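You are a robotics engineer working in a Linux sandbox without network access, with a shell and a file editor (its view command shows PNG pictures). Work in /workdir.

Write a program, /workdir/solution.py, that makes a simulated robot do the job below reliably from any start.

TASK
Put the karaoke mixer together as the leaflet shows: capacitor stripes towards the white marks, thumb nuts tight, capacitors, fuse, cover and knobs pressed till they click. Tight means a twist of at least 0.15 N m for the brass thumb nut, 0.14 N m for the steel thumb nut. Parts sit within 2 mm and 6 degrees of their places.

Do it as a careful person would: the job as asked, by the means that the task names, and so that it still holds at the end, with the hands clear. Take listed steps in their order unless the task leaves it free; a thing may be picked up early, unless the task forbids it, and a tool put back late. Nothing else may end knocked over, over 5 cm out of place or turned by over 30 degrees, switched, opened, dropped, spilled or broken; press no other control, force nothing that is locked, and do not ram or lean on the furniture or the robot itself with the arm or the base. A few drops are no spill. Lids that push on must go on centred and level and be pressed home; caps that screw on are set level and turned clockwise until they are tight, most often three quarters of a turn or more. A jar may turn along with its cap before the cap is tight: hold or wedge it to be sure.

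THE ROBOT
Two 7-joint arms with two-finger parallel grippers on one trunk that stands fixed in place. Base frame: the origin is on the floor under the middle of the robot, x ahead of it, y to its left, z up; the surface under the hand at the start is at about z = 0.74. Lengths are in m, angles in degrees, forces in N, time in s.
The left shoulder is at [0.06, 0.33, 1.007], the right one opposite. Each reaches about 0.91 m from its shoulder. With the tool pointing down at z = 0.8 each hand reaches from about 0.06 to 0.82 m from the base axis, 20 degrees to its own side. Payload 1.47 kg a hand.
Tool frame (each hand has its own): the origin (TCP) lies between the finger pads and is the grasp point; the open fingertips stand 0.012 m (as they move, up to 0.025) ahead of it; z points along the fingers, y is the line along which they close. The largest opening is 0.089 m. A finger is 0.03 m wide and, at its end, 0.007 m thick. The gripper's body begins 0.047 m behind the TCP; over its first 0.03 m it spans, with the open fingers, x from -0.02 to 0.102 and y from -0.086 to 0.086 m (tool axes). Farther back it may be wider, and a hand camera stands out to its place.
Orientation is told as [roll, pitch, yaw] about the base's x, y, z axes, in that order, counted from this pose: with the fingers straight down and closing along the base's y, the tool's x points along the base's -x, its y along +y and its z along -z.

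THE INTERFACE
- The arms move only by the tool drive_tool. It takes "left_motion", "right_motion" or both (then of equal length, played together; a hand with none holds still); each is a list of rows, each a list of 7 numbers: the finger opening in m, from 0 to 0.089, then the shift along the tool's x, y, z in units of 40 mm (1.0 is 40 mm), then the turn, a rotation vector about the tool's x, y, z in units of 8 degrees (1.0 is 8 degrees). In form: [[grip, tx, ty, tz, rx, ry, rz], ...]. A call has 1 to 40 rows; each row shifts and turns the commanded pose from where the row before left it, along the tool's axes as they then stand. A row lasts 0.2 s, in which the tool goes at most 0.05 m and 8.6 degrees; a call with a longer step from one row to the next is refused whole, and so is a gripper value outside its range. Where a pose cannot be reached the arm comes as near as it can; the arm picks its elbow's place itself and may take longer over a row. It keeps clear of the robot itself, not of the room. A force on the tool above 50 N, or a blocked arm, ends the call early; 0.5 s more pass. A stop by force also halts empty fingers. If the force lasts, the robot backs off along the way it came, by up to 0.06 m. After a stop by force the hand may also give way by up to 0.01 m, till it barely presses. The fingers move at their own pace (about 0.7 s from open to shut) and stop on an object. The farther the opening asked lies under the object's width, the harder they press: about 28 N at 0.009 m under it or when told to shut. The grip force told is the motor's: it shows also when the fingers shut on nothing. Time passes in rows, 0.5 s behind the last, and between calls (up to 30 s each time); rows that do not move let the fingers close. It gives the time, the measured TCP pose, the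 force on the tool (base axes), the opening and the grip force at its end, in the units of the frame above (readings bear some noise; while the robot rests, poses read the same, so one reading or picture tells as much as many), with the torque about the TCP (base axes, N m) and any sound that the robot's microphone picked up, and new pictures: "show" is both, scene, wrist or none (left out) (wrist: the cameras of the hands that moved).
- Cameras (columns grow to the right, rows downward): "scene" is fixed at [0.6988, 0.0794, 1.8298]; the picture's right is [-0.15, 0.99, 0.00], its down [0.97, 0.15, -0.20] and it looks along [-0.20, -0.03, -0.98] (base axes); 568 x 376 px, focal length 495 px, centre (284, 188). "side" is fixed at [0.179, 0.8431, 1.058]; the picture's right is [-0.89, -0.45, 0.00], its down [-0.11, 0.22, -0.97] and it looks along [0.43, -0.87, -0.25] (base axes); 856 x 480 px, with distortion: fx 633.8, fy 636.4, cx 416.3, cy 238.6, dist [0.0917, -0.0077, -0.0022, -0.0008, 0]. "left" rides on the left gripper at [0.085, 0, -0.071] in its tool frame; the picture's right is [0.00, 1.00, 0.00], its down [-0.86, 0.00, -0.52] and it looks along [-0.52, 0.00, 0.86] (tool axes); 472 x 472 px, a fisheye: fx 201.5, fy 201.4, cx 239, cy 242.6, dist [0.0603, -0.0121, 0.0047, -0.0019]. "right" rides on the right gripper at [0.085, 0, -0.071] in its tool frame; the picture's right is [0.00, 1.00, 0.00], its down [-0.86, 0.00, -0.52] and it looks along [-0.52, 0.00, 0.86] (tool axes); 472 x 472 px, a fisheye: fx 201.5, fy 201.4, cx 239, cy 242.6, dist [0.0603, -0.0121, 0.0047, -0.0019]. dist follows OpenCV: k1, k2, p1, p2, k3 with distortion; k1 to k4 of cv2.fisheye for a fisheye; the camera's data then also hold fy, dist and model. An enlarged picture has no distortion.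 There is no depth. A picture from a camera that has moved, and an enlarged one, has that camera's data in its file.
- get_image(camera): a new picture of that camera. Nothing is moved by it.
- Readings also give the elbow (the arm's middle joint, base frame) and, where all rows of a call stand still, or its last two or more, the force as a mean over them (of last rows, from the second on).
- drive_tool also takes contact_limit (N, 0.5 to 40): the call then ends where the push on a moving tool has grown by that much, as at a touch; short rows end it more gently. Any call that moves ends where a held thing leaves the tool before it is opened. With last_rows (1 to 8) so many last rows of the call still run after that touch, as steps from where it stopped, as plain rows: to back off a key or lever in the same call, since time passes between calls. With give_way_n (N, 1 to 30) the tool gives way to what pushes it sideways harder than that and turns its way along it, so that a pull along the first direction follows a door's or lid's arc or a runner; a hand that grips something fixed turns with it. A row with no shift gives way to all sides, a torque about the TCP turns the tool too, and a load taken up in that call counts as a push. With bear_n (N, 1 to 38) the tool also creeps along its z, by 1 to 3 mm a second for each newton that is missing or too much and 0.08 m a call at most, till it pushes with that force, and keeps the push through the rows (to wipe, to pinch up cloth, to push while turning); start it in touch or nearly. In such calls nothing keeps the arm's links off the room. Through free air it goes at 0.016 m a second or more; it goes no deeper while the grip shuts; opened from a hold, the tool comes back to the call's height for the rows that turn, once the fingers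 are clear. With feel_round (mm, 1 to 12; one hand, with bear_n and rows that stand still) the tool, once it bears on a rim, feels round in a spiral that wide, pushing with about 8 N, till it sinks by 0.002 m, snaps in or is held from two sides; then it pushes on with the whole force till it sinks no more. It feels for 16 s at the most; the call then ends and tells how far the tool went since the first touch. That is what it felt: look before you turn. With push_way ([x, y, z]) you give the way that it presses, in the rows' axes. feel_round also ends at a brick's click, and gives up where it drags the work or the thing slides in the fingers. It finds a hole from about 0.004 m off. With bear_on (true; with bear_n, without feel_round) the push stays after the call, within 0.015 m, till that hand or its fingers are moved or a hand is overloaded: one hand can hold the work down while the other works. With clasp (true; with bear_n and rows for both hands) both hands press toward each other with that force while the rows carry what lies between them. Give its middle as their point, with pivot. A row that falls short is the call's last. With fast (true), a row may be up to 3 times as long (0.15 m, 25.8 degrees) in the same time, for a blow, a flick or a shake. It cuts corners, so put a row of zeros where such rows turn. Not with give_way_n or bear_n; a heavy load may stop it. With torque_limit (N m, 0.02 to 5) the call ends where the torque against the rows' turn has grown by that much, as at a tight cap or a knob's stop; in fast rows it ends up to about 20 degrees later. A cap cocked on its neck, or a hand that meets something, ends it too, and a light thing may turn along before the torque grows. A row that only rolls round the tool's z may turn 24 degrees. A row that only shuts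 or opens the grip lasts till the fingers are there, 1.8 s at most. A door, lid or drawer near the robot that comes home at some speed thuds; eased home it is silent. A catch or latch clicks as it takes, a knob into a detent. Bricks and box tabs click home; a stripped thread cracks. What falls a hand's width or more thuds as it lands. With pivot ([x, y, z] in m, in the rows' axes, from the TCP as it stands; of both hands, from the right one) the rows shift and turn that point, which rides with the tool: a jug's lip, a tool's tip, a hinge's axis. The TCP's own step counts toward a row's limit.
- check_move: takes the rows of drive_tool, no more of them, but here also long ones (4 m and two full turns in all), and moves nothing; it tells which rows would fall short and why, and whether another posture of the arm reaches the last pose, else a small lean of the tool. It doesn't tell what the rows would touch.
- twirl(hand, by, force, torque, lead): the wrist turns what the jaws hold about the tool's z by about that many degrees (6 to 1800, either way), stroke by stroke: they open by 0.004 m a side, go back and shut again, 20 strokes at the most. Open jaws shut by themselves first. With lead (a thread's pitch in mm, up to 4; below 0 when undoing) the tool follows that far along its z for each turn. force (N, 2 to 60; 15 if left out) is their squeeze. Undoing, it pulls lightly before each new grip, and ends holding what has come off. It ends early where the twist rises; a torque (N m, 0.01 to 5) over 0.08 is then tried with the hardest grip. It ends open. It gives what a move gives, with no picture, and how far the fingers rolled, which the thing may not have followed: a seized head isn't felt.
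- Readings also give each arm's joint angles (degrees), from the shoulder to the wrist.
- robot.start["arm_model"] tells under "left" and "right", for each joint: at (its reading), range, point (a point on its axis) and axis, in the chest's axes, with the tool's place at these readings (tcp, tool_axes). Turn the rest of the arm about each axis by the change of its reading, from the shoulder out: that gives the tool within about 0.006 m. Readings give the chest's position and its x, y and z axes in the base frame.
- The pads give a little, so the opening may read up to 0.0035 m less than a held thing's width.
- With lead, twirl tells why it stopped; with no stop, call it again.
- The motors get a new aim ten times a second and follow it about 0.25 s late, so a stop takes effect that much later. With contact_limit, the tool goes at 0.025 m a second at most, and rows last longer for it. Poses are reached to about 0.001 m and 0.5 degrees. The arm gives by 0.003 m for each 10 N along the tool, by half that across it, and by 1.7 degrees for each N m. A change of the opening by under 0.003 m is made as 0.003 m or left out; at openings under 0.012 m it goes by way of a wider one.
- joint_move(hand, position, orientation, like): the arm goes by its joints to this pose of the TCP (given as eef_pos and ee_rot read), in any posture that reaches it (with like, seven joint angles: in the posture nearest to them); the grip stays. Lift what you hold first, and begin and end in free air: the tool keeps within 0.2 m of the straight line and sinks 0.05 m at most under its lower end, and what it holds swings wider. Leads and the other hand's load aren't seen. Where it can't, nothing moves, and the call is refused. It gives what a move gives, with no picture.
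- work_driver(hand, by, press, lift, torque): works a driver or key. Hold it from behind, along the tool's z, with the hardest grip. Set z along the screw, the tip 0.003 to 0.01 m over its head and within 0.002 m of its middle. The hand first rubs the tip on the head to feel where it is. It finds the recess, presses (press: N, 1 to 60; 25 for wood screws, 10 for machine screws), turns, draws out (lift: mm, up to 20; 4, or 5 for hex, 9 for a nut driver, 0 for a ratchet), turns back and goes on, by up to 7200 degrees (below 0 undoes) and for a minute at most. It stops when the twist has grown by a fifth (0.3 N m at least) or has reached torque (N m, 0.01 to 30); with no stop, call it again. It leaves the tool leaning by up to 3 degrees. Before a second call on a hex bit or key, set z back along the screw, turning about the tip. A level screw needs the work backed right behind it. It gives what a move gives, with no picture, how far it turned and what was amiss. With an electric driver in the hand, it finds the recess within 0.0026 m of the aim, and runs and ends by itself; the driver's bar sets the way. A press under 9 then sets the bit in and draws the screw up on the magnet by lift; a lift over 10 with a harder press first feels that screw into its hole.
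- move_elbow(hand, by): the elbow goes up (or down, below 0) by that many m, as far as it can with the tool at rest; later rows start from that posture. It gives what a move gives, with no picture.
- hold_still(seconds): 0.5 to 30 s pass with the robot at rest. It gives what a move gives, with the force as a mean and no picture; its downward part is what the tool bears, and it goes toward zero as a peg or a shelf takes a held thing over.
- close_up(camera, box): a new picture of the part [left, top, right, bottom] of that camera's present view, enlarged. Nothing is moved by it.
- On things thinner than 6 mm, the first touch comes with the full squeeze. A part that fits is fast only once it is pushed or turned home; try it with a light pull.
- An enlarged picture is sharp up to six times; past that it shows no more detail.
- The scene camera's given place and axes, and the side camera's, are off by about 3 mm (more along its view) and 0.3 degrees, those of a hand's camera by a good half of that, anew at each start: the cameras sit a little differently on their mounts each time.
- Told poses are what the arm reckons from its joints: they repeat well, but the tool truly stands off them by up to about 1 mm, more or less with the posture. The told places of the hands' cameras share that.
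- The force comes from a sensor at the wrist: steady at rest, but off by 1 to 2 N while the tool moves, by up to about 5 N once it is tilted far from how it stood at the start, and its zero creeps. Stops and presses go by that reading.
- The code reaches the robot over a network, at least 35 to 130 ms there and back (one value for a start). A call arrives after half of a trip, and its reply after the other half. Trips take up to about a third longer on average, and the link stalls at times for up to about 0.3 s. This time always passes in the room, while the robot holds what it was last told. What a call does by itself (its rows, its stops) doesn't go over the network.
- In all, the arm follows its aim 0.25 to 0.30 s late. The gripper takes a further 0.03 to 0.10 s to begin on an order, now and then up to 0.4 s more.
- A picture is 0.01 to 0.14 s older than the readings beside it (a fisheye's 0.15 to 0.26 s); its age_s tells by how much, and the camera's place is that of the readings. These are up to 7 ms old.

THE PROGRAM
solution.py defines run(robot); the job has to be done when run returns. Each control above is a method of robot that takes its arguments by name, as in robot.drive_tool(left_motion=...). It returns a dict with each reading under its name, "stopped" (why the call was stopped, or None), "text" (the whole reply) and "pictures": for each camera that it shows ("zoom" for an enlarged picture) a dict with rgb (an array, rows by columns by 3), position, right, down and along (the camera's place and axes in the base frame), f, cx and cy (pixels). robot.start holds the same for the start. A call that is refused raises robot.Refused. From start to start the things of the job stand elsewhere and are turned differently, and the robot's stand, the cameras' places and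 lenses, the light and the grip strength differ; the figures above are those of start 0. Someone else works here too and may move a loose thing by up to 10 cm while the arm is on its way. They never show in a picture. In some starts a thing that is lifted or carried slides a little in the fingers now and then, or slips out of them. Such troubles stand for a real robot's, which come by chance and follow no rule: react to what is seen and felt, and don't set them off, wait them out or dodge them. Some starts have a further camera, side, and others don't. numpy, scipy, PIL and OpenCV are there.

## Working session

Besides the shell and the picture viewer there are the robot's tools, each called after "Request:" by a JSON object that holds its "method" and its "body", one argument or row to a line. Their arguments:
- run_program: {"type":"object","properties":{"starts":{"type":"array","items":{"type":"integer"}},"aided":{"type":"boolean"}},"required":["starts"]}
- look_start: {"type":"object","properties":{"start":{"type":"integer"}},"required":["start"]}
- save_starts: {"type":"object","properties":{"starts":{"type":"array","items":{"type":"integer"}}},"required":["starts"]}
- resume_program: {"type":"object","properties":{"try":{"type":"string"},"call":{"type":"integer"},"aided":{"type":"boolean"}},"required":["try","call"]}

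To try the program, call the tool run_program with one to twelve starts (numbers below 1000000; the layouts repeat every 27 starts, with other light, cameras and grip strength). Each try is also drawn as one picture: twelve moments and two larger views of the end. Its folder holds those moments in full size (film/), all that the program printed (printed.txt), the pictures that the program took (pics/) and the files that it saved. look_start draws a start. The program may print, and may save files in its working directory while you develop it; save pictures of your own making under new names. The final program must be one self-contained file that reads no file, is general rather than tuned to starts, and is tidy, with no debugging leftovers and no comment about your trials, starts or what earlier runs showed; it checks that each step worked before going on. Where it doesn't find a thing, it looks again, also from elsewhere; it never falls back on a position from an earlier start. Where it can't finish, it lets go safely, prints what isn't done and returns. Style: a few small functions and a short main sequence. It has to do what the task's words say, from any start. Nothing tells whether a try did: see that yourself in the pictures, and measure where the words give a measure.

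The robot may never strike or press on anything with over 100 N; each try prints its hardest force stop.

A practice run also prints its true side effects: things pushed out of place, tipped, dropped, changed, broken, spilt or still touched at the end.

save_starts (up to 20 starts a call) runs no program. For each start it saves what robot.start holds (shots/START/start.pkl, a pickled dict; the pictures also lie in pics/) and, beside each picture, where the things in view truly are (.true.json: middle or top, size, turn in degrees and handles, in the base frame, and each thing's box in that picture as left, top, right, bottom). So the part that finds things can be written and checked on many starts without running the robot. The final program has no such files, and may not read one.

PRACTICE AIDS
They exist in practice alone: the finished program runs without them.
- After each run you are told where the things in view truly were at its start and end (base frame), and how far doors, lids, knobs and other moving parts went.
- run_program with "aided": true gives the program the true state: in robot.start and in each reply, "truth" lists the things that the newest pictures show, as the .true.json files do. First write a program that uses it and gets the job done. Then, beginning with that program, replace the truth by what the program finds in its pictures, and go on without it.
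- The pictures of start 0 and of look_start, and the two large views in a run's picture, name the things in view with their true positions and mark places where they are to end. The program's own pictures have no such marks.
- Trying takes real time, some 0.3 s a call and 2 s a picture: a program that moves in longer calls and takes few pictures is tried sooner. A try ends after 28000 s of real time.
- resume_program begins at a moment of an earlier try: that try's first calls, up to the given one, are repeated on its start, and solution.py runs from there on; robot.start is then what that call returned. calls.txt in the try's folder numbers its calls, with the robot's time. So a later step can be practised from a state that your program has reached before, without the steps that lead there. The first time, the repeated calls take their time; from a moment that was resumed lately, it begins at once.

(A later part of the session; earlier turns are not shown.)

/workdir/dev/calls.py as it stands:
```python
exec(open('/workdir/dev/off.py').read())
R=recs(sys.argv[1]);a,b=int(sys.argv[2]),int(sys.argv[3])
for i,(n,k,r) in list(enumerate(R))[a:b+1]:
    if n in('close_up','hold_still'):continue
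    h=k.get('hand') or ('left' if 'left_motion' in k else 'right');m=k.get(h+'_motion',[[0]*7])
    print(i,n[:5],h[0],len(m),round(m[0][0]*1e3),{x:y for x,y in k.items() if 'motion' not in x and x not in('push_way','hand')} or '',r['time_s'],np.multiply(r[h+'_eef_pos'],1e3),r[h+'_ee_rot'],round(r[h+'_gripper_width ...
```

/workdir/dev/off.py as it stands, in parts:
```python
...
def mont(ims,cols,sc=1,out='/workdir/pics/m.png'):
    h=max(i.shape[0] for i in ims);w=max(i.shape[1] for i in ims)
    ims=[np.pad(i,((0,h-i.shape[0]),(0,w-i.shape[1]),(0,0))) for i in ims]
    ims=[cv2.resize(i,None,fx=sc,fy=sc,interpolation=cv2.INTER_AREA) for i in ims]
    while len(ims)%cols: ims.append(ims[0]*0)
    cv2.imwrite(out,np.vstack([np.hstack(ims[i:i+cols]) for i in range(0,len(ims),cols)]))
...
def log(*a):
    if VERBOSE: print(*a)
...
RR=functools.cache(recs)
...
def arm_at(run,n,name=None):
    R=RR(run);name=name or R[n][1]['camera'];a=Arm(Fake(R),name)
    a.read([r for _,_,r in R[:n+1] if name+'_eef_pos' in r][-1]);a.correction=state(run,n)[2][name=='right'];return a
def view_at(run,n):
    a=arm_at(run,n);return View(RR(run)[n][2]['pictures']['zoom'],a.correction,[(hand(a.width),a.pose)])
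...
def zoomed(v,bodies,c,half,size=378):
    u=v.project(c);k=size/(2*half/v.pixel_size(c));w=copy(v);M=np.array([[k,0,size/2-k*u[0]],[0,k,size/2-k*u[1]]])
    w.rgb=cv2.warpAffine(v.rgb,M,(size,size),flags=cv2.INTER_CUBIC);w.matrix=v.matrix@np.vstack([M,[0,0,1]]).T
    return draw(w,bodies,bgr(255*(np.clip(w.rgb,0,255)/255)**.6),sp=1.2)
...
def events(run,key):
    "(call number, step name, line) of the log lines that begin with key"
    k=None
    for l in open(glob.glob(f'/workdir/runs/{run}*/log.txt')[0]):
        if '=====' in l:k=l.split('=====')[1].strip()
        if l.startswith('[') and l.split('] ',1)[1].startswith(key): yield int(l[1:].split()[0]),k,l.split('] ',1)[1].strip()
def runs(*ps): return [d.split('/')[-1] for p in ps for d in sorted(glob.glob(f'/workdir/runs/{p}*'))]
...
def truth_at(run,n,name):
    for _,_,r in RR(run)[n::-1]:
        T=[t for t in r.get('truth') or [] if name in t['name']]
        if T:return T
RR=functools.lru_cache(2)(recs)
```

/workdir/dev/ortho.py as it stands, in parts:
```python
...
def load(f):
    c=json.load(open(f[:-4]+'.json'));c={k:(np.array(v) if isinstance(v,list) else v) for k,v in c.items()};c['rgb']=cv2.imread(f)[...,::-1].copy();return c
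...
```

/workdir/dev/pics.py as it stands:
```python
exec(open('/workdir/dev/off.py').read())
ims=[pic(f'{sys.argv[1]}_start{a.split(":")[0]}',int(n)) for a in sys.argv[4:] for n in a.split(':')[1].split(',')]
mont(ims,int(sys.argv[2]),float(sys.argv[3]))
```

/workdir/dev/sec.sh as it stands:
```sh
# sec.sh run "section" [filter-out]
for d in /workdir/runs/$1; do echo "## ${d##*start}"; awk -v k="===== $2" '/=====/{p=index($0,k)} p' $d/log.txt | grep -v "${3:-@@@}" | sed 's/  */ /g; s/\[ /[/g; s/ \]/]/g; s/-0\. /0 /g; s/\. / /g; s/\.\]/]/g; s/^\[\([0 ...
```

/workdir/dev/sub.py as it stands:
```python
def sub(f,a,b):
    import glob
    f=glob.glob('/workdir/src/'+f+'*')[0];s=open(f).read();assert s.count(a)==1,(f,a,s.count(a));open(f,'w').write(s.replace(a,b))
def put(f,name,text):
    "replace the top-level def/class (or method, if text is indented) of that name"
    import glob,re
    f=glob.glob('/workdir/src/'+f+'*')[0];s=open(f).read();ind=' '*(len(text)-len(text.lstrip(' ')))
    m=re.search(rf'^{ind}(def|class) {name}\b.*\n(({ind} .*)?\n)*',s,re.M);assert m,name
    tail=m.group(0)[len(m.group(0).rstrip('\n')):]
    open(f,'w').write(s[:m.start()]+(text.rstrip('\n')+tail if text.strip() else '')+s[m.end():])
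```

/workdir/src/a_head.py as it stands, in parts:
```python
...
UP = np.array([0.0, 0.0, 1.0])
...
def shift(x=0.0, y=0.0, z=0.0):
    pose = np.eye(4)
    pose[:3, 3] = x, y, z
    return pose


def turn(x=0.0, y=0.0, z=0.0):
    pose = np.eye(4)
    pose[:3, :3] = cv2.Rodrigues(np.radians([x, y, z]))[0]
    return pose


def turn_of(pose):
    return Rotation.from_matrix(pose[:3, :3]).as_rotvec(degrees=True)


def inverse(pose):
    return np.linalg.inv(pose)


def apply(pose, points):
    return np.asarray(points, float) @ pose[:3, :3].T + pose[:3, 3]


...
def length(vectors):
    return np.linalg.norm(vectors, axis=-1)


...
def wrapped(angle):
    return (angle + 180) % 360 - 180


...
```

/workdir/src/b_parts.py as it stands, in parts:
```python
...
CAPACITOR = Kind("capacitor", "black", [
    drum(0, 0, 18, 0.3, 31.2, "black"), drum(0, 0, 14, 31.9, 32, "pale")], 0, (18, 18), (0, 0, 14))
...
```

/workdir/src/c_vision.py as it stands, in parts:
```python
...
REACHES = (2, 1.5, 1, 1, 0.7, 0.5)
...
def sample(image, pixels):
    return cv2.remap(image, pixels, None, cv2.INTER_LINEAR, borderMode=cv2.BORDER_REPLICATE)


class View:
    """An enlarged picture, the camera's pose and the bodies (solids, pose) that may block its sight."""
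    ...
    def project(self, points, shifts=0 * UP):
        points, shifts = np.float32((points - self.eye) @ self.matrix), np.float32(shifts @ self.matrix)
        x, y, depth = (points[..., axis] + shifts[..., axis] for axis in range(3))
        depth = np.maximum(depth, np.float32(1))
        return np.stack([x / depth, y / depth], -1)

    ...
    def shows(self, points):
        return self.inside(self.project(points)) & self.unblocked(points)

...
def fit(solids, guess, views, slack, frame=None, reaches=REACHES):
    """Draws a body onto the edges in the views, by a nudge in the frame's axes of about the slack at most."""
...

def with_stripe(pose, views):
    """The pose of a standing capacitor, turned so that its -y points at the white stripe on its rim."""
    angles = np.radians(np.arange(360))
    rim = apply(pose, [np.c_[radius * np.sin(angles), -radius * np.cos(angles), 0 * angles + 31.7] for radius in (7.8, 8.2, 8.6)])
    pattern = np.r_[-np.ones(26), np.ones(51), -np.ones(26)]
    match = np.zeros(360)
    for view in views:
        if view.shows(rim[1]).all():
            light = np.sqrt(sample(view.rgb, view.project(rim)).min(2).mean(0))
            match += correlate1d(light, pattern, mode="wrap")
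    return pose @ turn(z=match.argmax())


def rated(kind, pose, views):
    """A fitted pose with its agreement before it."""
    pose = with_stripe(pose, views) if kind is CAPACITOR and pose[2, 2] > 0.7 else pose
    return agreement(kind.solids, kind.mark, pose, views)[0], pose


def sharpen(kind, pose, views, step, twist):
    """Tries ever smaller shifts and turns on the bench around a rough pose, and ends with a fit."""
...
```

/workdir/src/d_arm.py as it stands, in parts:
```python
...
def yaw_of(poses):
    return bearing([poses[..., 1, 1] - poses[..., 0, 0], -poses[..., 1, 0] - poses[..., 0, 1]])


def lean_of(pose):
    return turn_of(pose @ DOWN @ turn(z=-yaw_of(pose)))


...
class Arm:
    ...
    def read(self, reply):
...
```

```bash
cd /workdir && cat > /tmp/a.py <<'X'
exec(open('/workdir/dev/off.py').read())
for run in ('021_start152','021_start156'):
    R=RR(run)
    a,b=(100,165) if '152' in run else (130,200)
    last=None
    for i in range(a,b):
        T=[(t['name'],tuple(np.round(np.multiply(t['centre'],1e3),1)),t.get('yaw')) for t in R[i][2].get('truth') or [] if 'capac' in t['name'] or 'chassis' in t['name']]
        if T and T!=last: print(run[-3:],i,R[i][0],T);last=T
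X
python3 /tmp/a.py | sed 's/np.float64//g; s/[()]//g' | cut -c1-260; sh dev/sec.sh '021_start15[26]' "capac" "@@@"
```

```text
152 100 close_up ['mixer chassis', 525.0, -70.0, 764.0, -90.0, 'blue capacitor', 525.0, -255.0, 756.0, 109.0, 'blue capacitor', 595.0, -251.0, 756.0, -25.0]
152 102 drive_tool ['mixer chassis', 525.0, -71.0, 764.0, -90.0, 'blue capacitor', 525.0, -255.0, 756.0, 109.0, 'blue capacitor', 595.0, -251.0, 756.0, -25.0]
152 124 drive_tool ['mixer chassis', 525.0, -71.0, 764.0, -90.0, 'blue capacitor', 525.0, -255.0, 756.0, 109.0, 'blue capacitor', 596.0, -251.0, 816.0, -25.0]
152 125 drive_tool ['mixer chassis', 525.0, -71.0, 764.0, -90.0, 'blue capacitor', 525.0, -255.0, 756.0, 109.0, 'blue capacitor', 558.0, -45.0, 783.0, -89.0]
152 129 drive_tool ['mixer chassis', 525.0, -71.0, 764.0, -90.0, 'blue capacitor', 525.0, -255.0, 756.0, 109.0, 'blue capacitor', 559.0, -45.0, 777.0, -90.0]
152 130 drive_tool ['mixer chassis', 525.0, -71.0, 764.0, -90.0, 'blue capacitor', 525.0, -255.0, 756.0, 109.0, 'blue capacitor', 558.0, -45.0, 774.0, -89.0]
152 131 drive_tool ['mixer chassis', 525.0, -71.0, 764.0, -90.0, 'blue capacitor', 525.0, -255.0, 756.0, 109.0, 'blue capacitor', 558.0, -45.0, 767.0, -89.0]
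152 144 drive_tool ['mixer chassis', 525.0, -71.0, 764.0, -90.0, 'blue capacitor', 525.0, -255.0, 756.0, 108.0, 'blue capacitor', 558.0, -45.0, 767.0, -89.0]
152 145 drive_tool ['mixer chassis', 525.0, -71.0, 764.0, -90.0, 'blue capacitor', 525.0, -255.0, 816.0, 108.0, 'blue capacitor', 558.0, -45.0, 767.0, -89.0]
152 146 drive_tool ['mixer chassis', 525.0, -71.0, 764.0, -90.0, 'blue capacitor', 559.0, -80.0, 784.0, -106.0, 'blue capacitor', 558.0, -45.0, 767.0, -89.0]
152 150 drive_tool ['mixer chassis', 525.0, -71.0, 764.0, -90.0, 'blue capacitor', 559.0, -77.0, 777.0, -105.0, 'blue capacitor', 558.0, -45.0, 767.0, -89.0]
152 151 drive_tool ['mixer chassis', 525.0, -71.0, 764.0, -90.0, 'blue capacitor', 558.0, -78.0, 773.0, -105.0, 'blue capacitor', 558.0, -45.0, 767.0, -89.0]
152 152 drive_tool ['mixer chassis', 525.0, -71.0, 764.0, -90.0, 'blue capacitor', 558.0, -79.0, 767.0, -105.0, 'blue capacitor', 558.0, -45.0, 767.0, -89.0]
156 130 twirl ['mixer chassis', 680.0, -143.0, 764.0, -84.0, 'blue capacitor', 635.0, -355.0, 756.0, -165.0, 'blue capacitor', 875.0, -384.0, 756.0, 72.0]
156 148 drive_tool ['mixer chassis', 680.0, -143.0, 764.0, -84.0, 'blue capacitor', 634.0, -355.0, 756.0, -165.0, 'blue capacitor', 875.0, -384.0, 756.0, 72.0]
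156 149 drive_tool ['mixer chassis', 680.0, -143.0, 764.0, -84.0, 'blue capacitor', 634.0, -355.0, 816.0, -165.0, 'blue capacitor', 875.0, -384.0, 756.0, 72.0]
156 150 drive_tool ['mixer chassis', 680.0, -143.0, 764.0, -84.0, 'blue capacitor', 709.0, -115.0, 782.0, -83.0, 'blue capacitor', 875.0, -384.0, 756.0, 72.0]
156 154 drive_tool ['mixer chassis', 680.0, -143.0, 764.0, -84.0, 'blue capacitor', 710.0, -114.0, 777.0, -83.0, 'blue capacitor', 875.0, -384.0, 756.0, 72.0]
156 155 drive_tool ['mixer chassis', 680.0, -143.0, 764.0, -84.0, 'blue capacitor', 710.0, -114.0, 774.0, -83.0, 'blue capacitor', 875.0, -384.0, 756.0, 72.0]
156 156 drive_tool ['mixer chassis', 680.0, -143.0, 764.0, -84.0, 'blue capacitor', 710.0, -114.0, 767.0, -83.0, 'blue capacitor', 875.0, -384.0, 756.0, 72.0]
156 170 drive_tool ['mixer chassis', 680.0, -143.0, 764.0, -84.0, 'blue capacitor', 710.0, -114.0, 767.0, -83.0, 'blue capacitor', 875.0, -385.0, 756.0, 72.0]
156 171 drive_tool ['mixer chassis', 680.0, -143.0, 764.0, -84.0, 'blue capacitor', 710.0, -114.0, 767.0, -83.0, 'blue capacitor', 876.0, -384.0, 815.0, 72.0]
156 172 drive_tool ['mixer chassis', 680.0, -143.0, 764.0, -84.0, 'blue capacitor', 710.0, -114.0, 767.0, -83.0, 'blue capacitor', 626.0, 34.0, 791.0, 120.0]
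156 173 drive_tool ['mixer chassis', 680.0, -143.0, 764.0, -84.0, 'blue capacitor', 710.0, -114.0, 767.0, -83.0, 'blue capacitor', 625.0, 35.0, 756.0, 120.0]
156 181 drive_tool ['mixer chassis', 680.0, -143.0, 764.0, -84.0, 'blue capacitor', 710.0, -114.0, 767.0, -83.0, 'blue capacitor', 625.0, 35.0, 756.0, 119.0]
156 182 drive_tool ['mixer chassis', 680.0, -143.0, 764.0, -84.0, 'blue capacitor', 710.0, -114.0, 767.0, -83.0, 'blue capacitor', 624.0, 35.0, 816.0, 120.0]
156 183 drive_tool ['mixer chassis', 680.0, -143.0, 764.0, -84.0, 'blue capacitor', 710.0, -114.0, 767.0, -83.0, 'blue capacitor', 714.0, -149.0, 783.0, -92.0]
156 184 hold_still ['mixer chassis', 680.0, -143.0, 764.0, -84.0, 'blue capacitor', 710.0, -114.0, 767.0, -83.0, 'blue capacitor', 714.0, -148.0, 783.0, -92.0]
156 187 drive_tool ['mixer chassis', 680.0, -143.0, 764.0, -84.0, 'blue capacitor', 710.0, -114.0, 767.0, -83.0, 'blue capacitor', 714.0, -148.0, 777.0, -92.0]
156 188 drive_tool ['mixer chassis', 680.0, -143.0, 764.0, -84.0, 'blue capacitor', 710.0, -114.0, 767.0, -83.0, 'blue capacitor', 713.0, -148.0, 774.0, -92.0]
156 189 drive_tool ['mixer chassis', 680.0, -143.0, 764.0, -84.0, 'blue capacitor', 710.0, -114.0, 767.0, -83.0, 'blue capacitor', 713.0, -148.0, 767.0, -92.0]
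## 152
115 ===== capacitor 
115 plan right 1.9 direct yaw 169 105 lean [0 0] 27
117 > move_elbow right hand out of reach, approached as far as the arm can: row 1
117 elbow [16.3, -24.9, -28.2, 141.0, -13.2, 62.2, -138.2] [-11 -377 1291.9]
120 inspect capacitor 0.84 [-0.4 -0.1 -0] -0.0
120 plan right 0.9 direct yaw 169 105 lean [0 0] 27
122 at pick [0 0.5 0.2]
123 gripped 17.6 18
128 in hand 0 [-0.2 0 0] [0 0 0] 0.6 17.6
128 mixer 0.59 [1.2 0.5 0] 0.2
130 lowered [-0.1 0 7.5]
130 before [558.1 -45.2 797.5] [0.1, -0.1, 0.8]
131 > drive_tool heard: snap
131 bore 26 {} [557.6 -45.3 784.8] [-3.6, -0.9, 24.3]
132 eased [557.6 -45.2 785.1] [4.4, 2.5, -0.6]
132 SUNK 1 [-0.6 0 -4.9]
138 mixer 0.64 [0 0.2 -0] -0.0
138 CHECK capacitor 0 [0 -0.1 0.5] [0 0 0] 0.74
138 ===== capacitor 
138 plan right 1.1 direct yaw 107 -90 lean [0 -0] 27
141 inspect capacitor 0.83 [-0.2 0.2 -0] 2.0
141 plan right 1.1 direct yaw 109 -90 lean [0 0] 27
143 at pick [0.3 -0.1 0.8]
144 gripped 18.0 18
149 in hand 0 [-1.3 0 0] [0 0 -0] 0.52 17.6
149 mixer 0.7 [0.2 -0.2 0] -0.0
151 lowered [-0.7 -0.2 6.1]
151 before [557.7 -77.6 795.5] [-1.9, -1.3, 1.3]
152 > drive_tool heard: snap
152 bore 26 {} [557.4 -77.3 784.3] [-5.6, -3.2, 25.2]
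153 eased [557.5 -77.2 784.6] [2.4, 2.3, 0.5]
153 SUNK 1 [-0.9 0.2 -4.8]
159 mixer 0.69 [-0.3 -0.2 0] -0.0
159 CHECK capacitor 0 [0 0 0.1] [0 0 -14] 0.71
163 mixer 0.62 [0.1 0.1 0] -0.1
163 CHECK capacitor 0 [-0.1 0 0.2] [0 -0.1 -15] 0.77
163 SETBACK it is not to be seen at its seat
163 ===== capacitor 
178 > move_elbow right hand out of reach, approached as far as the arm can: row 1
178 elbow [5.1, -23.7, -18.2, 141.9, -8.3, 60.9, -142.4] [-11 -353.1 1295]
190 found capacitor 0.42 [382.8 277.3 740] 64
190 plan right 16.5 direct yaw -101 105 lean [7.9 -1.5] 27
193 inspect capacitor 0.33 [0.8 -1.2 -0] 154.0
197 SETBACK the capacitor is not where it was seen
197 ===== capacitor 
211 > move_elbow right hand out of reach, approached as far as the arm can: row 1
211 elbow [9.1, -23.8, -21.9, 141.2, -9.9, 61.5, -141.3] [-9 -361.1 1295.2]
223 found capacitor 0.44 [382.8 -277.9 740] -173
223 plan left 5.5 direct yaw 97 180 lean [-7.9 -1] 27
227 inspect capacitor 0.33 [-1.9 1.5 -0] 126.0
229 > move_elbow right hand out of reach, approached as far as the arm can: row 1
229 elbow [7.1, -23.2, -20.4, 141.4, -8.6, 60.7, -142.6] [-7.1 -357.1 1296]
232 SETBACK the capacitor is not where it was seen
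232 ===== capacitor 
233 > move_elbow right hand out of reach, approached as far as the arm can: row 1
233 elbow [0.5, -26.0, -19.5, 125.4, 5.8, 83.7, -107.8] [-24.2 -348 1292.1]
261 > move_elbow left hand out of reach, approached as far as the arm can: row 1
261 elbow [8.8, -23.5, -21.7, 141.3, -9.4, 61.2, -141.6] [-8.9 360.1 1295]
275 > move_elbow right hand out of reach, approached as far as the arm can: row 1
275 elbow [4.4, -23.1, -17.7, 141.7, -7.6, 60.6, -143.0] [-7.9 -351 1296]
287 SETBACK no capacitor is to be seen
287 ===== capacitor 
289 > move_elbow left hand out of reach, approached as far as the arm can: row 1
289 elbow [12.6, -24.1, -25.0, 141.2, -11.5, 61.3, -140.2] [-10 368.3 1294]
316 > move_elbow left hand out of reach, approached as far as the arm can: row 1
316 elbow [15.2, -24.6, -27.6, 141.3, -12.7, 61.2, -139.3] [-10 373.9 1292.9]
330 > move_elbow right hand out of reach, approached as far as the arm can: row 1
330 elbow [7.7, -23.3, -20.8, 141.3, -8.9, 60.8, -142.4] [-7.9 -358.1 1296.1]
342 SETBACK no capacitor is to be seen
342 ===== capacitor 
344 > move_elbow left hand out of reach, approached as far as the arm can: row 1
344 elbow [12.4, -24.3, -24.8, 141.2, -11.4, 61.8, -139.7] [-10.1 368.1 1294.1]
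358 > move_elbow right hand out of reach, approached as far as the arm can: row 1
358 elbow [-10.0, -21.7, -4.5, 141.2, -1.8, 60.8, -148.1] [-0.2 -323.9 1298.9]
372 > move_elbow left hand out of reach, approached as far as the arm can: row 1
372 elbow [6.8, -23.4, -19.8, 141.5, -8.8, 61.0, -142.2] [-9 355.9 1295]
397 SETBACK no capacitor is to be seen
397 ===== capacitor 
399 > move_elbow left hand out of reach, approached as far as the arm can: row 1
399 elbow [10.8, -23.7, -23.5, 141.1, -10.2, 61.6, -141.0] [-8.1 364 1295]
426 > move_elbow left hand out of reach, approached as far as the arm can: row 1
426 elbow [15.2, -24.8, -27.6, 141.2, -12.5, 61.6, -139.2] [-11.1 375.2 1293.2]
440 > move_elbow right hand out of reach, approached as far as the arm can: row 1
440 elbow [11.3, -24.5, -23.9, 141.7, -11.1, 61.1, -139.8] [-11.9 -365.9 1293.9]
452 SETBACK no capacitor is to be seen
Cannot go on: no capacitor is to be seen
453 > move_elbow left hand out of reach, approached as far as the arm can: row 1
453 elbow [7.3, -23.3, -20.2, 141.3, -9.0, 61.1, -142.1] [-7.9 357 1296.2]
455 END 13
Not done: capacitor, fuse, heat sink, tone board, radio module, face plate, steel thumb nut, steel thumb nut, silver knob, black knob, black knob, bla
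## 156
142 ===== capacitor 
142 plan right 2.8 direct yaw 105 -174 lean [-3.9 -1] 27
145 inspect capacitor 0.81 [-0.7 -0.6 -0] -0.0
145 plan right 1.8 direct yaw 105 -174 lean [-3.9 -1] 27
147 at pick [-0.3 0.5 -0]
148 gripped 17.9 18
153 in hand 0 [-0.4 0 0] [0 0 -0] 0.5 17.9
153 mixer 0.58 [-0.2 0.1 -0] 0.0
155 lowered [-0.3 0.6 7.7]
155 before [706.9 -114 798.8] [-0.3, 0.0, -0.4]
156 > drive_tool heard: snap
156 bore 26 {} [707.4 -114.3 786.8] [-2.6, -0.3, 23.7]
157 eased [707.7 -114.3 787.1] [5.7, 2.9, 1.2]
157 SUNK 1 [0.5 0.3 -4]
164 mixer 0.64 [0.2 0 -0] -0.0
164 CHECK capacitor 0 [0 0 0.4] [0 0 0] 0.74
164 ===== capacitor 
164 plan right 42.6 [625 35 740] yaw 163 -150 lean [-11.7 -38.3] 27
167 inspect capacitor 0.71 [-1 -0.9 -0] -1.0
167 plan right 42.2 [625 35 740] yaw 162 -150 lean [-12.4 -38] 27
169 at pick [0.2 0.1 -0.6]
170 gripped 17.9 18
173 lowered [-0.1 0.6 10.2]
175 plan right 5.1 direct yaw 120 -84 lean [0 0] 27
178 inspect capacitor 0.8 [-0.8 0.2 -0] 1.0
178 plan right 4.0 direct yaw 121 -84 lean [0 0] 27
180 at pick [-0.5 0.1 0.4]
181 gripped 17.9 18
186 in hand 0 [-0.7 0 0] [0 0 0] 0.67 17.5
186 mixer 0.59 [0.2 0 -0] 0.0
188 lowered [0.2 -0.2 7.6]
188 before [713.4 -148.2 797.3] [-0.2, 0.1, -0.4]
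189 > drive_tool heard: snap
189 bore 26 {} [712.9 -148.4 785.5] [-4.4, -0.9, 24.5]
190 eased [713.1 -148.3 785.7] [3.9, 1.6, 1.3]
190 SUNK 1 [-0.1 -0.3 -4]
196 mixer 0.63 [0 -0.1 -0] -0.1
196 CHECK capacitor 0 [0 0 0.4] [0 0 -8] 0.69
200 mixer 0.62 [-0.2 -0.1 0] 0.0
200 CHECK capacitor 0 [0 0 0.7] [0 0 -8] 0.75
200 SETBACK it is not to be seen at its seat
200 ===== capacitor 
252 SETBACK no capacitor is to be seen
252 ===== capacitor 
280 > move_elbow left hand out of reach, approached as far as the arm can: row 1
280 elbow [10.3, -23.8, -23.0, 141.3, -10.1, 61.4, -140.8] [-9 362.9 1295.1]
294 > move_elbow right hand out of reach, approached as far as the arm can: row 1
294 elbow [5.8, -23.2, -19.0, 141.5, -8.5, 60.5, -142.4] [-8.1 -353.9 1296.1]
306 SETBACK no capacitor is to be seen
306 ===== capacitor 
308 > move_elbow left hand out of reach, approached as far as the arm can: row 1
308 elbow [-0.5, -22.7, -13.3, 141.7, -5.6, 60.5, -144.7] [-6.1 341 1297.1]
348 > move_elbow right hand out of reach, approached as far as the arm can: row 1
348 elbow [14.2, -24.8, -26.5, 141.2, -12.0, 61.8, -139.2] [-12.2 -372.3 1293]
360 SETBACK no capacitor is to be seen
360 ===== capacitor 
362 > move_elbow left hand out of reach, approached as far as the arm can: row 1
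362 elbow [-5.9, -22.1, -8.4, 141.4, -3.3, 60.6, -146.9] [-3 330.9 1297.9]
376 > move_elbow right hand out of reach, approached as far as the arm can: row 1
376 elbow [7.0, -23.5, -20.1, 141.3, -8.8, 61.3, -142.2] [-9.1 -357.1 1295]
403 > move_elbow right hand out of reach, approached as far as the arm can: row 1
403 elbow [4.6, -22.9, -17.9, 141.2, -8.0, 60.8, -143.3] [-5.9 -352 1296]
415 SETBACK no capacitor is to be seen
415 ===== capacitor 
443 > move_elbow left hand out of reach, approached as far as the arm can: row 1
443 elbow [5.0, -23.2, -18.4, 141.7, -7.8, 60.6, -142.9] [-8 352.9 1296.2]
457 > move_elbow right hand out of reach, approached as far as the arm can: row 1
457 elbow [13.6, -24.5, -26.0, 141.3, -12.1, 61.5, -139.3] [-10.9 -371.1 1293.1]
469 SETBACK no capacitor is to be seen
469 ===== capacitor 
484 > move_elbow right hand out of reach, approached as far as the arm can: row 1
484 elbow [5.3, -22.8, -18.5, 141.1, -7.9, 60.9, -143.1] [-5.9 -353 1296.2]
498 > move_elbow left hand out of reach, approached as far as the arm can: row 1
498 elbow [6.2, -23.2, -19.3, 141.2, -8.5, 61.1, -142.3] [-7.1 355.1 1295.9]
512 > move_elbow right hand out of reach, approached as far as the arm can: row 1
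512 elbow [0.9, -22.5, -14.5, 141.4, -6.2, 60.5, -144.7] [-5 -344 1296.8]
524 SETBACK no capacitor is to be seen
Cannot go on: no capacitor is to be seen
526 END 13
Not done: capacitor, fuse, heat sink, tone board, radio module, face plate, steel thumb nut, steel thumb nut, silver knob, black knob, black knob, bla
```

```bash
cd /workdir && python3 dev/calls.py 021_start152 143 150; python3 dev/calls.py 021_start156 181 187; python3 dev/pics.py 021 3 0.8 152:141,148,127 156:178,185,152
```

```text
143 drive r 2 27 {'contact_limit': 4} 372.6 [ 525.3 -255.4  778.7] [0.0, 0.0, 109.4] 26.8 0.1 [0.3, -0.1, 0.0]
144 drive r 1 7  373.6 [ 525.4 -255.4  778.7] [0.0, 0.0, 109.4] 18.0 25.5 [0.4, 0.1, 0.2]
145 drive r 5 7  375.3 [ 525.2 -255.1  838.8] [0.0, 0.0, 109.4] 18.0 26.0 [0.3, -0.2, 0.1]
146 drive r 22 7  380.6 [558.7 -79.4 806. ] [0.1, 0.0, -90.3] 17.6 25.4 [0.1, -0.2, -0.2]
150 drive r 4 7  383.6 [558.8 -76.8 799.2] [0.0, 0.0, -89.8] 17.6 26.2 [0.2, 0.0, 0.1]
181 drive r 1 7  473.4 [623.8  35.6 779.1] [-0.1, 0.2, 120.8] 17.9 25.7 [0.1, 0.2, -0.7]
182 drive r 5 7  475.0 [624.   35.7 839.1] [0.1, -0.2, 120.8] 17.9 25.9 [0.3, 0.2, -0.6]
183 drive r 24 7  480.5 [ 713.2 -149.   806. ] [0.2, -0.1, -83.8] 17.5 26.3 [0.4, -0.2, -0.7]
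187 drive r 4 7  483.4 [ 713.4 -148.4  800. ] [0.2, -0.1, -83.8] 17.5 25.3 [-0.1, 0.3, -0.4]
```

View /workdir/pics/m.png

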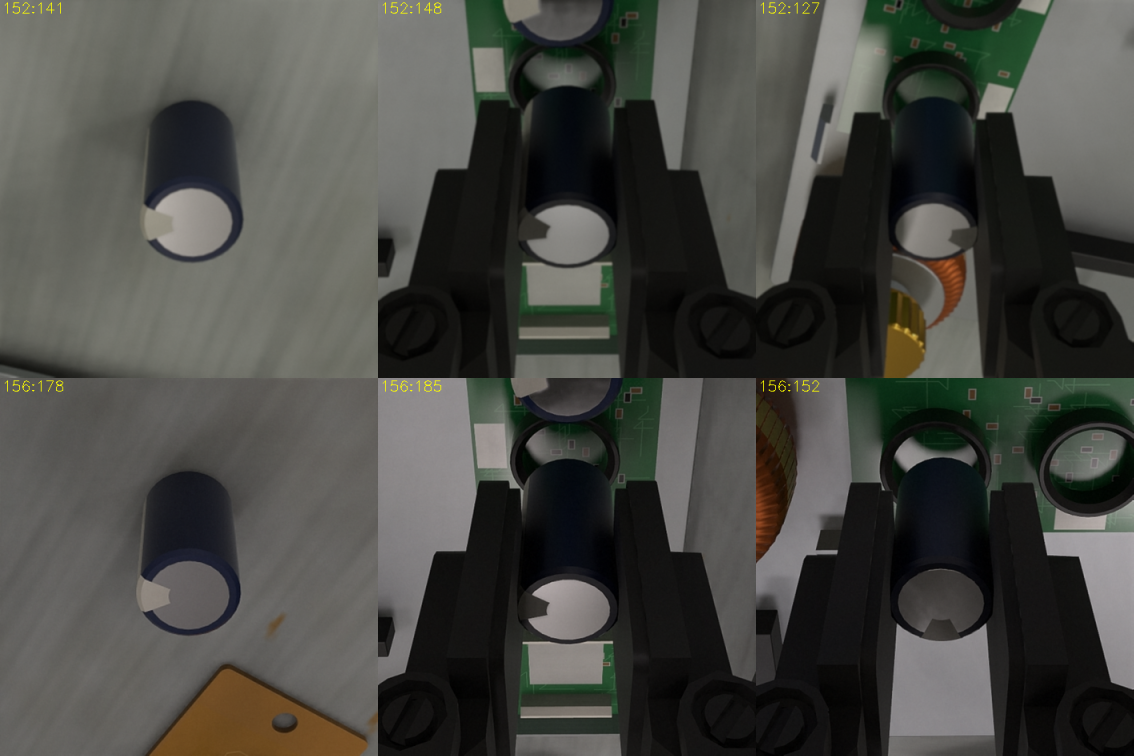

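```bash
cd /workdir && cat > /tmp/a.py <<'X'
exec(open('/workdir/dev/off.py').read())
out=defaultdict(list)
for run in runs('017','018','021'):
    R=RR(run)
    ih=list(events(run,'in hand'))
    for n,k,l in events(run,'gripped'):
        if k not in('capacitor','black knob','silver knob'):continue
        h='left' if 'left_motion' in R[n][1] else 'right'
        def rel(n):
            a=arm_at(run,n,h);T=truth_at(run,n,k if k=='capacitor' else 'knob');p=apply(a.pose,20*UP)
            t=min(T,key=lambda t:length(np.multiply(t['centre'],1e3)-p));return round(wrapped(t.get('yaw',0)-yaw_of(a.pose))),round(a.width,1),round(length(lean_of(a.pose)))
        m=[x for x,_,_ in ih if n<x<n+9]
        out[k].append((rel(n),rel(m[0]) if m else None,run[-3:],m[0]-1 if m else 0))
for k in out:
    print(k)
    for x in sorted(out[k],key=lambda x:x[0][0]%90)[:70 if k=='capacitor' else 0]:print(x[0][0]%90,*x)
pickle.dump(dict(out),open('/tmp/caps.pkl','wb'))
X
python3 /tmp/a.py | sed 's/np.float64//g; s/[(),]//g' | paste - - | column -t
```

```text
bash: column: command not found
```

```bash
cd /workdir && cat > /tmp/b.py <<'X'
import pickle
out=pickle.load(open('/tmp/caps.pkl','rb'))
for x in sorted(out['capacitor'],key=lambda x:x[0][0]):print(*x[0],'>',*(x[1] or [])[:2],x[2],'|',end=' ')
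X
python3 /tmp/b.py
```

```text
-180 17.9 0 > -180 17.9 122 | -179 18.0 0 > -179 18.0 126 | -179 18.0 0 > -179 18.0 136 | -179 18.1 0 > -178 18.1 138 | -179 18.1 0 > -179 18.1 148 | -179 18.0 0 > -179 18.0 154 | -178 18.1 0 > -178 18.1 149 | -165 17.7 8 > -165 17.7 124 | -165 17.6 0 > -165 17.6 133 | -165 18.1 0 > -165 18.1 138 | -165 17.6 0 > -165 17.6 149 | -135 17.9 40 > 157 | -120 17.6 40 > 130 | -90 17.9 40 > 156 | -76 17.6 0 > -76 17.6 140 | -76 17.7 40 > 157 | -46 17.9 0 > -45 17.9 122 | -15 18.0 0 > 144 | -15 17.6 0 > -15 17.6 154 | -2 17.9 0 > -1 17.9 147 | -2 17.9 0 > -8 17.5 156 | -1 18.1 0 > -1 18.1 128 | -1 18.0 0 > -1 18.0 131 | -1 17.9 0 > -1 17.9 135 | -1 18.0 4 > -1 18.0 137 | -1 18.0 0 > -1 18.0 140 | -1 17.9 0 > -1 17.9 147 | -1 18.0 0 > -16 17.6 152 | 0 17.9 40 > 130 | 0 18.0 4 > 0 18.0 134 | 14 17.6 0 > 14 17.6 131 | 14 17.8 0 > 12 17.8 148 | 29 18.0 8 > 29 18.0 134 | 30 17.7 0 > 31 17.7 124 | 30 17.6 4 > 30 17.6 133 | 45 18.0 4 > 44 18.0 136 | 45 17.9 1 > 44 17.9 142 | 58 17.8 0 > 57 17.8 128 | 59 17.6 4 > 59 17.6 137 | 75 17.6 8 > 77 17.6 130 | 75 17.6 8 > 75 17.6 144 | 89 18.0 0 > 89 18.0 132 | 90 17.9 4 > 91 17.9 156 | 106 17.9 8 > 106 17.9 157 | 121 17.6 8 > 121 17.6 144 | 136 18.0 0 > 136 18.0 126 | 151 17.9 0 > 151 17.9 142 | 166 17.6 0 > 166 17.6 135 | 166 17.6 0 > 166 17.6 152 | 166 17.7 8 > 166 17.7 157 | 167 17.6 8 > 166 17.6 130 | 180 18.0 0 > 180 18.0 132 | 
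```

```bash
cd /workdir && cat > /tmp/a.py <<'X'
exec(open('/workdir/dev/off.py').read())
data=[]
for run in runs('017','018','021'):
    R=RR(run)
    for key,off in(('in hand',1),('inspect',0),('CHECK',1)):
      for n,k,l in events(run,key):
        if k!='capacitor':continue
        n-=off
        try:v=view_at(run,n)
        except Exception as e: continue
        a=arm_at(run,n);T=truth_at(run,n,k);p=apply(a.pose,20*UP)
        t=min(T,key=lambda t:length((np.multiply(t['centre'],1e3)-p)[:2]))
        if length((np.multiply(t['centre'],1e3)-p)[:2])>30:continue
        P=shift(*np.multiply(t['centre'],1e3))@turn(z=t['yaw'])@shift(z=-16)
        P=fit(CAPACITOR.solids,P,[v],(3,3,.3,.001,.001,.001));v.maps={}
        data.append((key,run,n,v,P))
pickle.dump([(k,r,n,v.__dict__|{'blockers':[]},P) for k,r,n,v,P in data],open('/tmp/capv.pkl','wb'));print(len(data))
X
python3 /tmp/a.py; cat > /tmp/b.py <<'X'
exec(open('/workdir/dev/off.py').read())
D=[]
for k,r,n,d,P in pickle.load(open('/tmp/capv.pkl','rb')):
    v=View.__new__(View);v.__dict__=d;D.append((k,r,n,v,P))
angles=np.radians(np.arange(360))
def match(v,P,radii,w=51,s=26,f=np.sqrt,z=31.7):
    ring=apply(P,[np.c_[r*np.sin(angles),-r*np.cos(angles),0*angles+z] for r in radii])
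    return correlate1d(f(sample(v.rgb,v.project(ring)).min(2).mean(0)),np.r_[-np.ones(s),np.ones(s),np.zeros(w-2*s),np.ones(s),-np.ones(s)],mode='wrap')
lg=lambda x:np.log(x+5)
V={'rim':lambda v,P:match(v,P,(7.8,8.2,8.6),s=25),
'rimlog':lambda v,P:match(v,P,(7.8,8.2,8.6),s=25,f=lg),
'rim8':lambda v,P:match(v,P,(7.9,8.2),s=12),
'in':lambda v,P:abs(match(v,P,(5,5.5,6),s=12,z=32)),
'both':lambda v,P:match(v,P,(7.8,8.2,8.6),s=12)+abs(match(v,P,(5,5.5,6),s=12,z=32)),
'both31.8':lambda v,P:match(v,P,(7.8,8.2,8.6),s=12,z=31.9)+abs(match(v,P,(5.4,5.8,6.2),s=12,z=31.9)),
'both25':lambda v,P:match(v,P,(7.8,8.2,8.6),s=25)+abs(match(v,P,(5,5.5,6),s=25,z=32))}
for name,f in V.items():
    for key in('in hand','inspect','CHECK'):
        e=np.array([wrapped(f(v,P).argmax()) for k,r,n,v,P in D if k==key]);print(name,key,len(e),np.sort(abs(e))[-8:],abs(e).clip(0,5).mean().round(2))
X
python3 /tmp/b.py
```

```text
148
rim in hand 46 [107 108 108 116 116 117 119 170] 4.35
rim inspect 54 [ 1  1  1  1  2  2 56 75] 0.85
rim CHECK 48 [ 1  2  2  2  2  6  9 65] 1.15
rimlog in hand 46 [117 117 119 133 133 165 171 176] 4.41
rimlog inspect 54 [ 1  1  1  1  1  2 16 20] 0.8
rimlog CHECK 48 [ 1  2  2  2  2  7  9 66] 1.15
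rim8 in hand 46 [ 60  61  89  91  91  99 102 141] 2.46
rim8 inspect 54 [ 2  2  2  2  2  2 17 55] 1.06
rim8 CHECK 48 [ 2  2  2  2  2 10 10 62] 1.48
in in hand 46 [ 1  2  2  2  2  2 13 49] 0.91
in inspect 54 [ 3 27 33 50 51 51 52 92] 1.19
in CHECK 48 [ 2  2  3 15 15 47 48 77] 1.42
both in hand 46 [ 2  2  2  2  3  3  3 60] 1.2
both inspect 54 [ 1  1  1  1  2  2 16 55] 0.85
both CHECK 48 [ 2  2  2  2  2 11 13 66] 1.29
both31.8 in hand 46 [ 2  2  2  2  3 55 58 60] 1.28
both31.8 inspect 54 [ 1  1  1  1  1  1 16 54] 0.48
both31.8 CHECK 48 [ 1  1  1  1  2 10 11 66] 0.85
both25 in hand 46 [ 2  2  3  3  3 50 55 60] 1.39
both25 inspect 54 [ 1  1  1  1  1  2 16 55] 0.81
both25 CHECK 48 [ 1  2  2  2  2  5 11 64] 1.19
```

```bash
cd /workdir && sed -i '/^for name,f in V/,$d' /tmp/b.py && cat /tmp/b.py - > /tmp/c.py <<'X'
ims=[]
f=V['both31.8']
S=sorted(D,key=lambda d:-abs(wrapped(f(d[3],d[4]).argmax())))[:12]
for k,r,n,v,P in S:
    im=zoomed(v,[(CAPACITOR.solids,P)],apply(P,31*UP),14,250);cv2.putText(im,f'{k} {r[-3:]}:{n} {wrapped(f(v,P).argmax())}',(2,14),0,.5,(0,255,255),1);ims.append(im)
mont(ims,4)
X
python3 /tmp/c.py
```

```text
(no output)
```

View /workdir/pics/m.png

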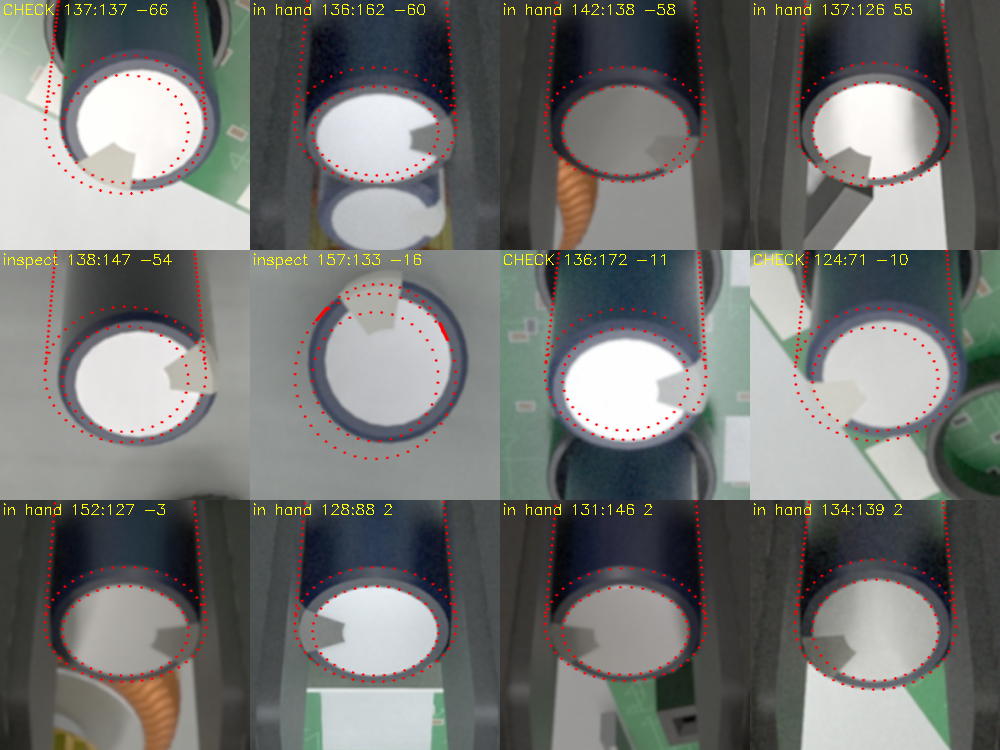

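```bash
cd /workdir && cat > /tmp/e.py <<'X'
exec(open('/workdir/dev/sub.py').read())
put('c_','with_stripe','''def with_stripe(pose, views):
    """The pose of a standing capacitor, turned so that its -y points at the white wedge on its top.

    The light patch on the rim tells roughly where that is, unless the fingers shade it; the wedge's sides tell exactly."""
    angles = np.radians(np.arange(360))
    circle = np.c_[np.sin(angles), -np.cos(angles), 0 * angles]
    rings = apply(pose, [radius * circle + 31.9 * UP for radius in (5, 5.5, 6, 7.8, 8.2, 8.6)])
    patch, sides = np.zeros((2, 360))
    for view in views:
        light = np.sqrt(sample(view.rgb, view.project(rings)))
        if view.shows(rings[4]).all():
            patch += correlate1d(light[3:].min(2).mean(0), np.repeat([-1, 1, -1], [26, 51, 26]), mode="wrap")
        if view.shows(rings[0]).all():
            sides += length(correlate1d(light, np.arange(-3, 4), axis=1, mode="wrap")).sum(0)
    yaws = patch.argmax() + np.array(sorted(range(-24, 25), key=abs))
    return pose @ turn(z=yaws[(np.roll(sides, 25) * np.roll(sides, -25))[yaws % 360].argmax()])
''')
X
python3 /tmp/e.py; cat /tmp/b.py - > /tmp/c.py <<'X'
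E=defaultdict(list);W=[]
for k,r,n,v,P in D:
    v=view_at(r,n)
    Q=sharpen(replace(CAPACITOR),P,[v],3,5)[1] if k!='in hand' else P
    e=turn_of(inverse(P)@with_stripe(Q@turn(z=np.random.uniform(-18,18)),[v]))[2]
    E[k].append(e)
    if abs(e)>2.5:print(k,r,n,e)
for k,e in E.items():print(k,len(e),np.sort(np.abs(e))[-8:],np.mean(e),np.abs(e).clip(0,5).mean())
X
python3 /tmp/c.py
```

```text
in hand 018_start136 162 -8.982018615407254
in hand 018_start137 126 3.582231282892413
in hand 46 [1.92 2.01 2.05 2.09 2.1  2.15 3.58 8.98] -0.0743436403876712 1.1444776735196331
inspect 54 [0.85 0.87 0.9  0.9  0.95 1.1  1.17 1.41] -0.043176485391015706 0.49874492156821626
CHECK 48 [1.02 1.08 1.15 1.19 1.44 1.58 1.62 1.81] -0.08359938044200232 0.5698183872588937
```

```bash
cd /workdir && cat > /tmp/e.py <<'X'
exec(open('/workdir/dev/sub.py').read())
put('c_','with_stripe','''def with_stripe(pose, views):
    """The pose of a standing capacitor, turned so that its -y points at the white wedge on its top.

    The light patch on the rim tells roughly where that is, unless the fingers shade it; the wedge's sides tell exactly."""
    angles = np.radians(np.arange(360))
    circle = np.c_[np.sin(angles), -np.cos(angles), 0 * angles]
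    patch, sides = np.zeros((2, 360))
    for view in views:
        top = fit(CAPACITOR.solids[1:], pose, [view], (1, 1, 0.001, 0.001, 0.001, 0.001), reaches=REACHES[2:])
        rings = apply(top, [radius * circle + 31.9 * UP for radius in (5, 5.5, 6, 7.8, 8.2, 8.6)])
        light = np.sqrt(sample(view.rgb, view.project(rings)))
        if view.shows(rings[4]).all():
            patch += correlate1d(light[3:].min(2).mean(0), np.repeat([-1, 1, -1], [26, 51, 26]), mode="wrap")
        if view.shows(rings[0]).all():
            sides += length(correlate1d(light, np.arange(-3, 4), axis=1, mode="wrap")).sum(0)
    yaws = patch.argmax() + np.array(sorted(range(-24, 25), key=abs))
    return pose @ turn(z=yaws[(np.roll(sides, 25) * np.roll(sides, -25))[yaws % 360].argmax()])
''')
X
python3 /tmp/e.py; python3 /tmp/c.py
```

```text
in hand 018_start137 126 3.2744917032768615
in hand 46 [1.59 1.62 1.68 1.73 1.77 1.88 2.12 3.27] 0.10096338249083205 0.9776822982005366
inspect 54 [0.95 0.97 0.98 0.98 1.02 1.02 1.06 1.09] 0.034586933650061095 0.4380560281898817
CHECK 48 [0.88 0.92 1.03 1.05 1.11 1.15 1.26 1.27] -0.010210916178824081 0.48952590264438994
```

```bash
cd /workdir && cat /tmp/b.py - > /tmp/c.py <<'X'
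import inspect as I
S=open('/workdir/src/c_vision.py').read();S=S[S.index('def with_stripe'):S.index('def rated')]
D=[(k,r,n,view_at(r,n),P) for k,r,n,v,P in D]
D=[(k,v,P,sharpen(replace(CAPACITOR),P,[v],3,5)[1] if k!='in hand' else P) for k,r,n,v,P in D]
for z in('31.9','32.1','32.3'):
  for h in('24','25','26'):
    exec(S.replace('31.9',z).replace('sides, 25','sides, '+h).replace('sides, -25','sides, -'+h))
    E=defaultdict(list);np.random.seed(0)
    for k,v,P,Q in D:E[k].append(turn_of(inverse(P)@with_stripe(Q@turn(z=np.random.uniform(-18,18)),[v]))[2])
    print(z,h,[(k,np.abs(e).max().round(1).item(),np.abs(e).clip(0,5).mean().round(2).item()) for k,e in E.items()])
X
python3 /tmp/c.py
```

```text
31.9 24 [('in hand', 2.7, 0.93), ('inspect', 1.4, 0.46), ('CHECK', 1.1, 0.37)]
31.9 25 [('in hand', 3.2, 0.93), ('inspect', 1.4, 0.46), ('CHECK', 1.1, 0.39)]
31.9 26 [('in hand', 3.2, 1.06), ('inspect', 1.4, 0.45), ('CHECK', 1.1, 0.41)]
32.1 24 [('in hand', 2.3, 0.66), ('inspect', 1.6, 0.53), ('CHECK', 1.6, 0.7)]
32.1 25 [('in hand', 2.3, 0.64), ('inspect', 1.7, 0.53), ('CHECK', 1.6, 0.7)]
32.1 26 [('in hand', 2.3, 0.69), ('inspect', 1.7, 0.52), ('CHECK', 1.6, 0.72)]
32.3 24 [('in hand', 3.5, 1.96), ('inspect', 2.3, 1.11), ('CHECK', 2.7, 1.43)]
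32.3 25 [('in hand', 3.3, 1.88), ('inspect', 2.3, 1.1), ('CHECK', 2.6, 1.43)]
32.3 26 [('in hand', 3.3, 1.8), ('inspect', 2.3, 1.08), ('CHECK', 2.6, 1.38)]
```

```bash
cd /workdir && sed -i 's/radius \* circle + 31.9 \* UP/radius * circle + 32 * UP/' src/c_vision.py; for s in 143 153; do grep -h "found\|inspect\|missing" runs/021_start$s/log.txt | grep "disc\|steel" | head -12| cut -c1-100; echo; done; grep -h "found clamp\|found steel\|found fuse\|found capac" runs/01[78]*/log.txt runs/021*/log.txt | awk '{k=$4; for(i=4;i<=NF;i++) if ($i ~ /^0\.[0-9]+$/) {a[k]=a[k]" "$i*100; break}} END {for (k in a) print k,a[k]}'
```

```text
[48 87] found steel thumb nut 0.65 [793.2 485.1 740. ] 0
[48 87] found steel thumb nut 0.64 [641.  241.7 740. ] 0
[48 87] found clamp disc 0.53 [806.5 264.4 740. ] 0
[75 144] inspect clamp disc 0.5 [0.3 0.5 0. ] -0.0
[98 188] inspect clamp disc 0.55 [5.7 2.2 0. ] -0.0
[114 211] inspect clamp disc 0.5 [-1.3 -0.2  0. ] -0.0
[167 277] found clamp disc 0.52 [605.  214.4 740. ] 0
[171 286] inspect clamp disc 0.31 [-6.2 -2.1 -0. ] -0.0
[174 290] found clamp disc 0.46 [723.1 301.9 740. ] 0

[48 90] found steel thumb nut 0.65 [704.2 349.4 740. ] 0
[48 90] found steel thumb nut 0.65 [476.  183.7 740. ] 0
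[48 90] found clamp disc 0.45 [470.8  95.7 740. ] 0
[78 153] inspect clamp disc 0.59 [-0.1  2.7  0. ] -0.0
[95 178] inspect clamp disc 0.59 [ 0.9 -0.2  0. ] -0.0
[111 202] inspect clamp disc 0.57 [-0.1 -0.3  0. ] -0.0
[127 228] inspect clamp disc 0.59 [ 1.2 -1.1  0. ] 0.0
[181 303] found clamp disc 0.45 [ 509.  -354.3  740. ] 0
[184 309] inspect clamp disc 0.48 [ 4.9 -3.9 -0. ] -0.0
[191 320] inspect clamp disc 0.44 [-1.6  1.5  0. ] -0.0
[198 331] inspect clamp disc 0.48 [-5.6  1.5 -0. ] 0.0

capacitor  64 62 66 62 62 62 63 58 70 62 72 62 66 57 64 61 66 55 57 57 68 68 68 60 70 62 62 61 66 66 61 58 66 64 72 56 67 64 64 61 66 58 65 64 62 59 66 57 42 44 71 63 58 49 49 74 64 63 61
steel  47 73 63 64 63 54 52 67 64 64 49 75 69 71 69 71 70 69 67 71 71 66 71 67 82 63 62 76 67 62 71 61 69 69 65 62 69 58 65 64 70 66 65 55 67 57 74 64 46 43 43 71 70 65 65 73 56 70 70 67 65 70
clamp  67 69 69 57 48 73 75 70 73 71 70 73 70 69 69 68 75 70 53 52 46 69 72 75 75 74 72 45 45 73 68 72
fuse  78 71 77 76 74 65 76 76 72 75 74 66 75 74 78 76 77 66 72 80 74 78 72 75 70 76 76 71
```

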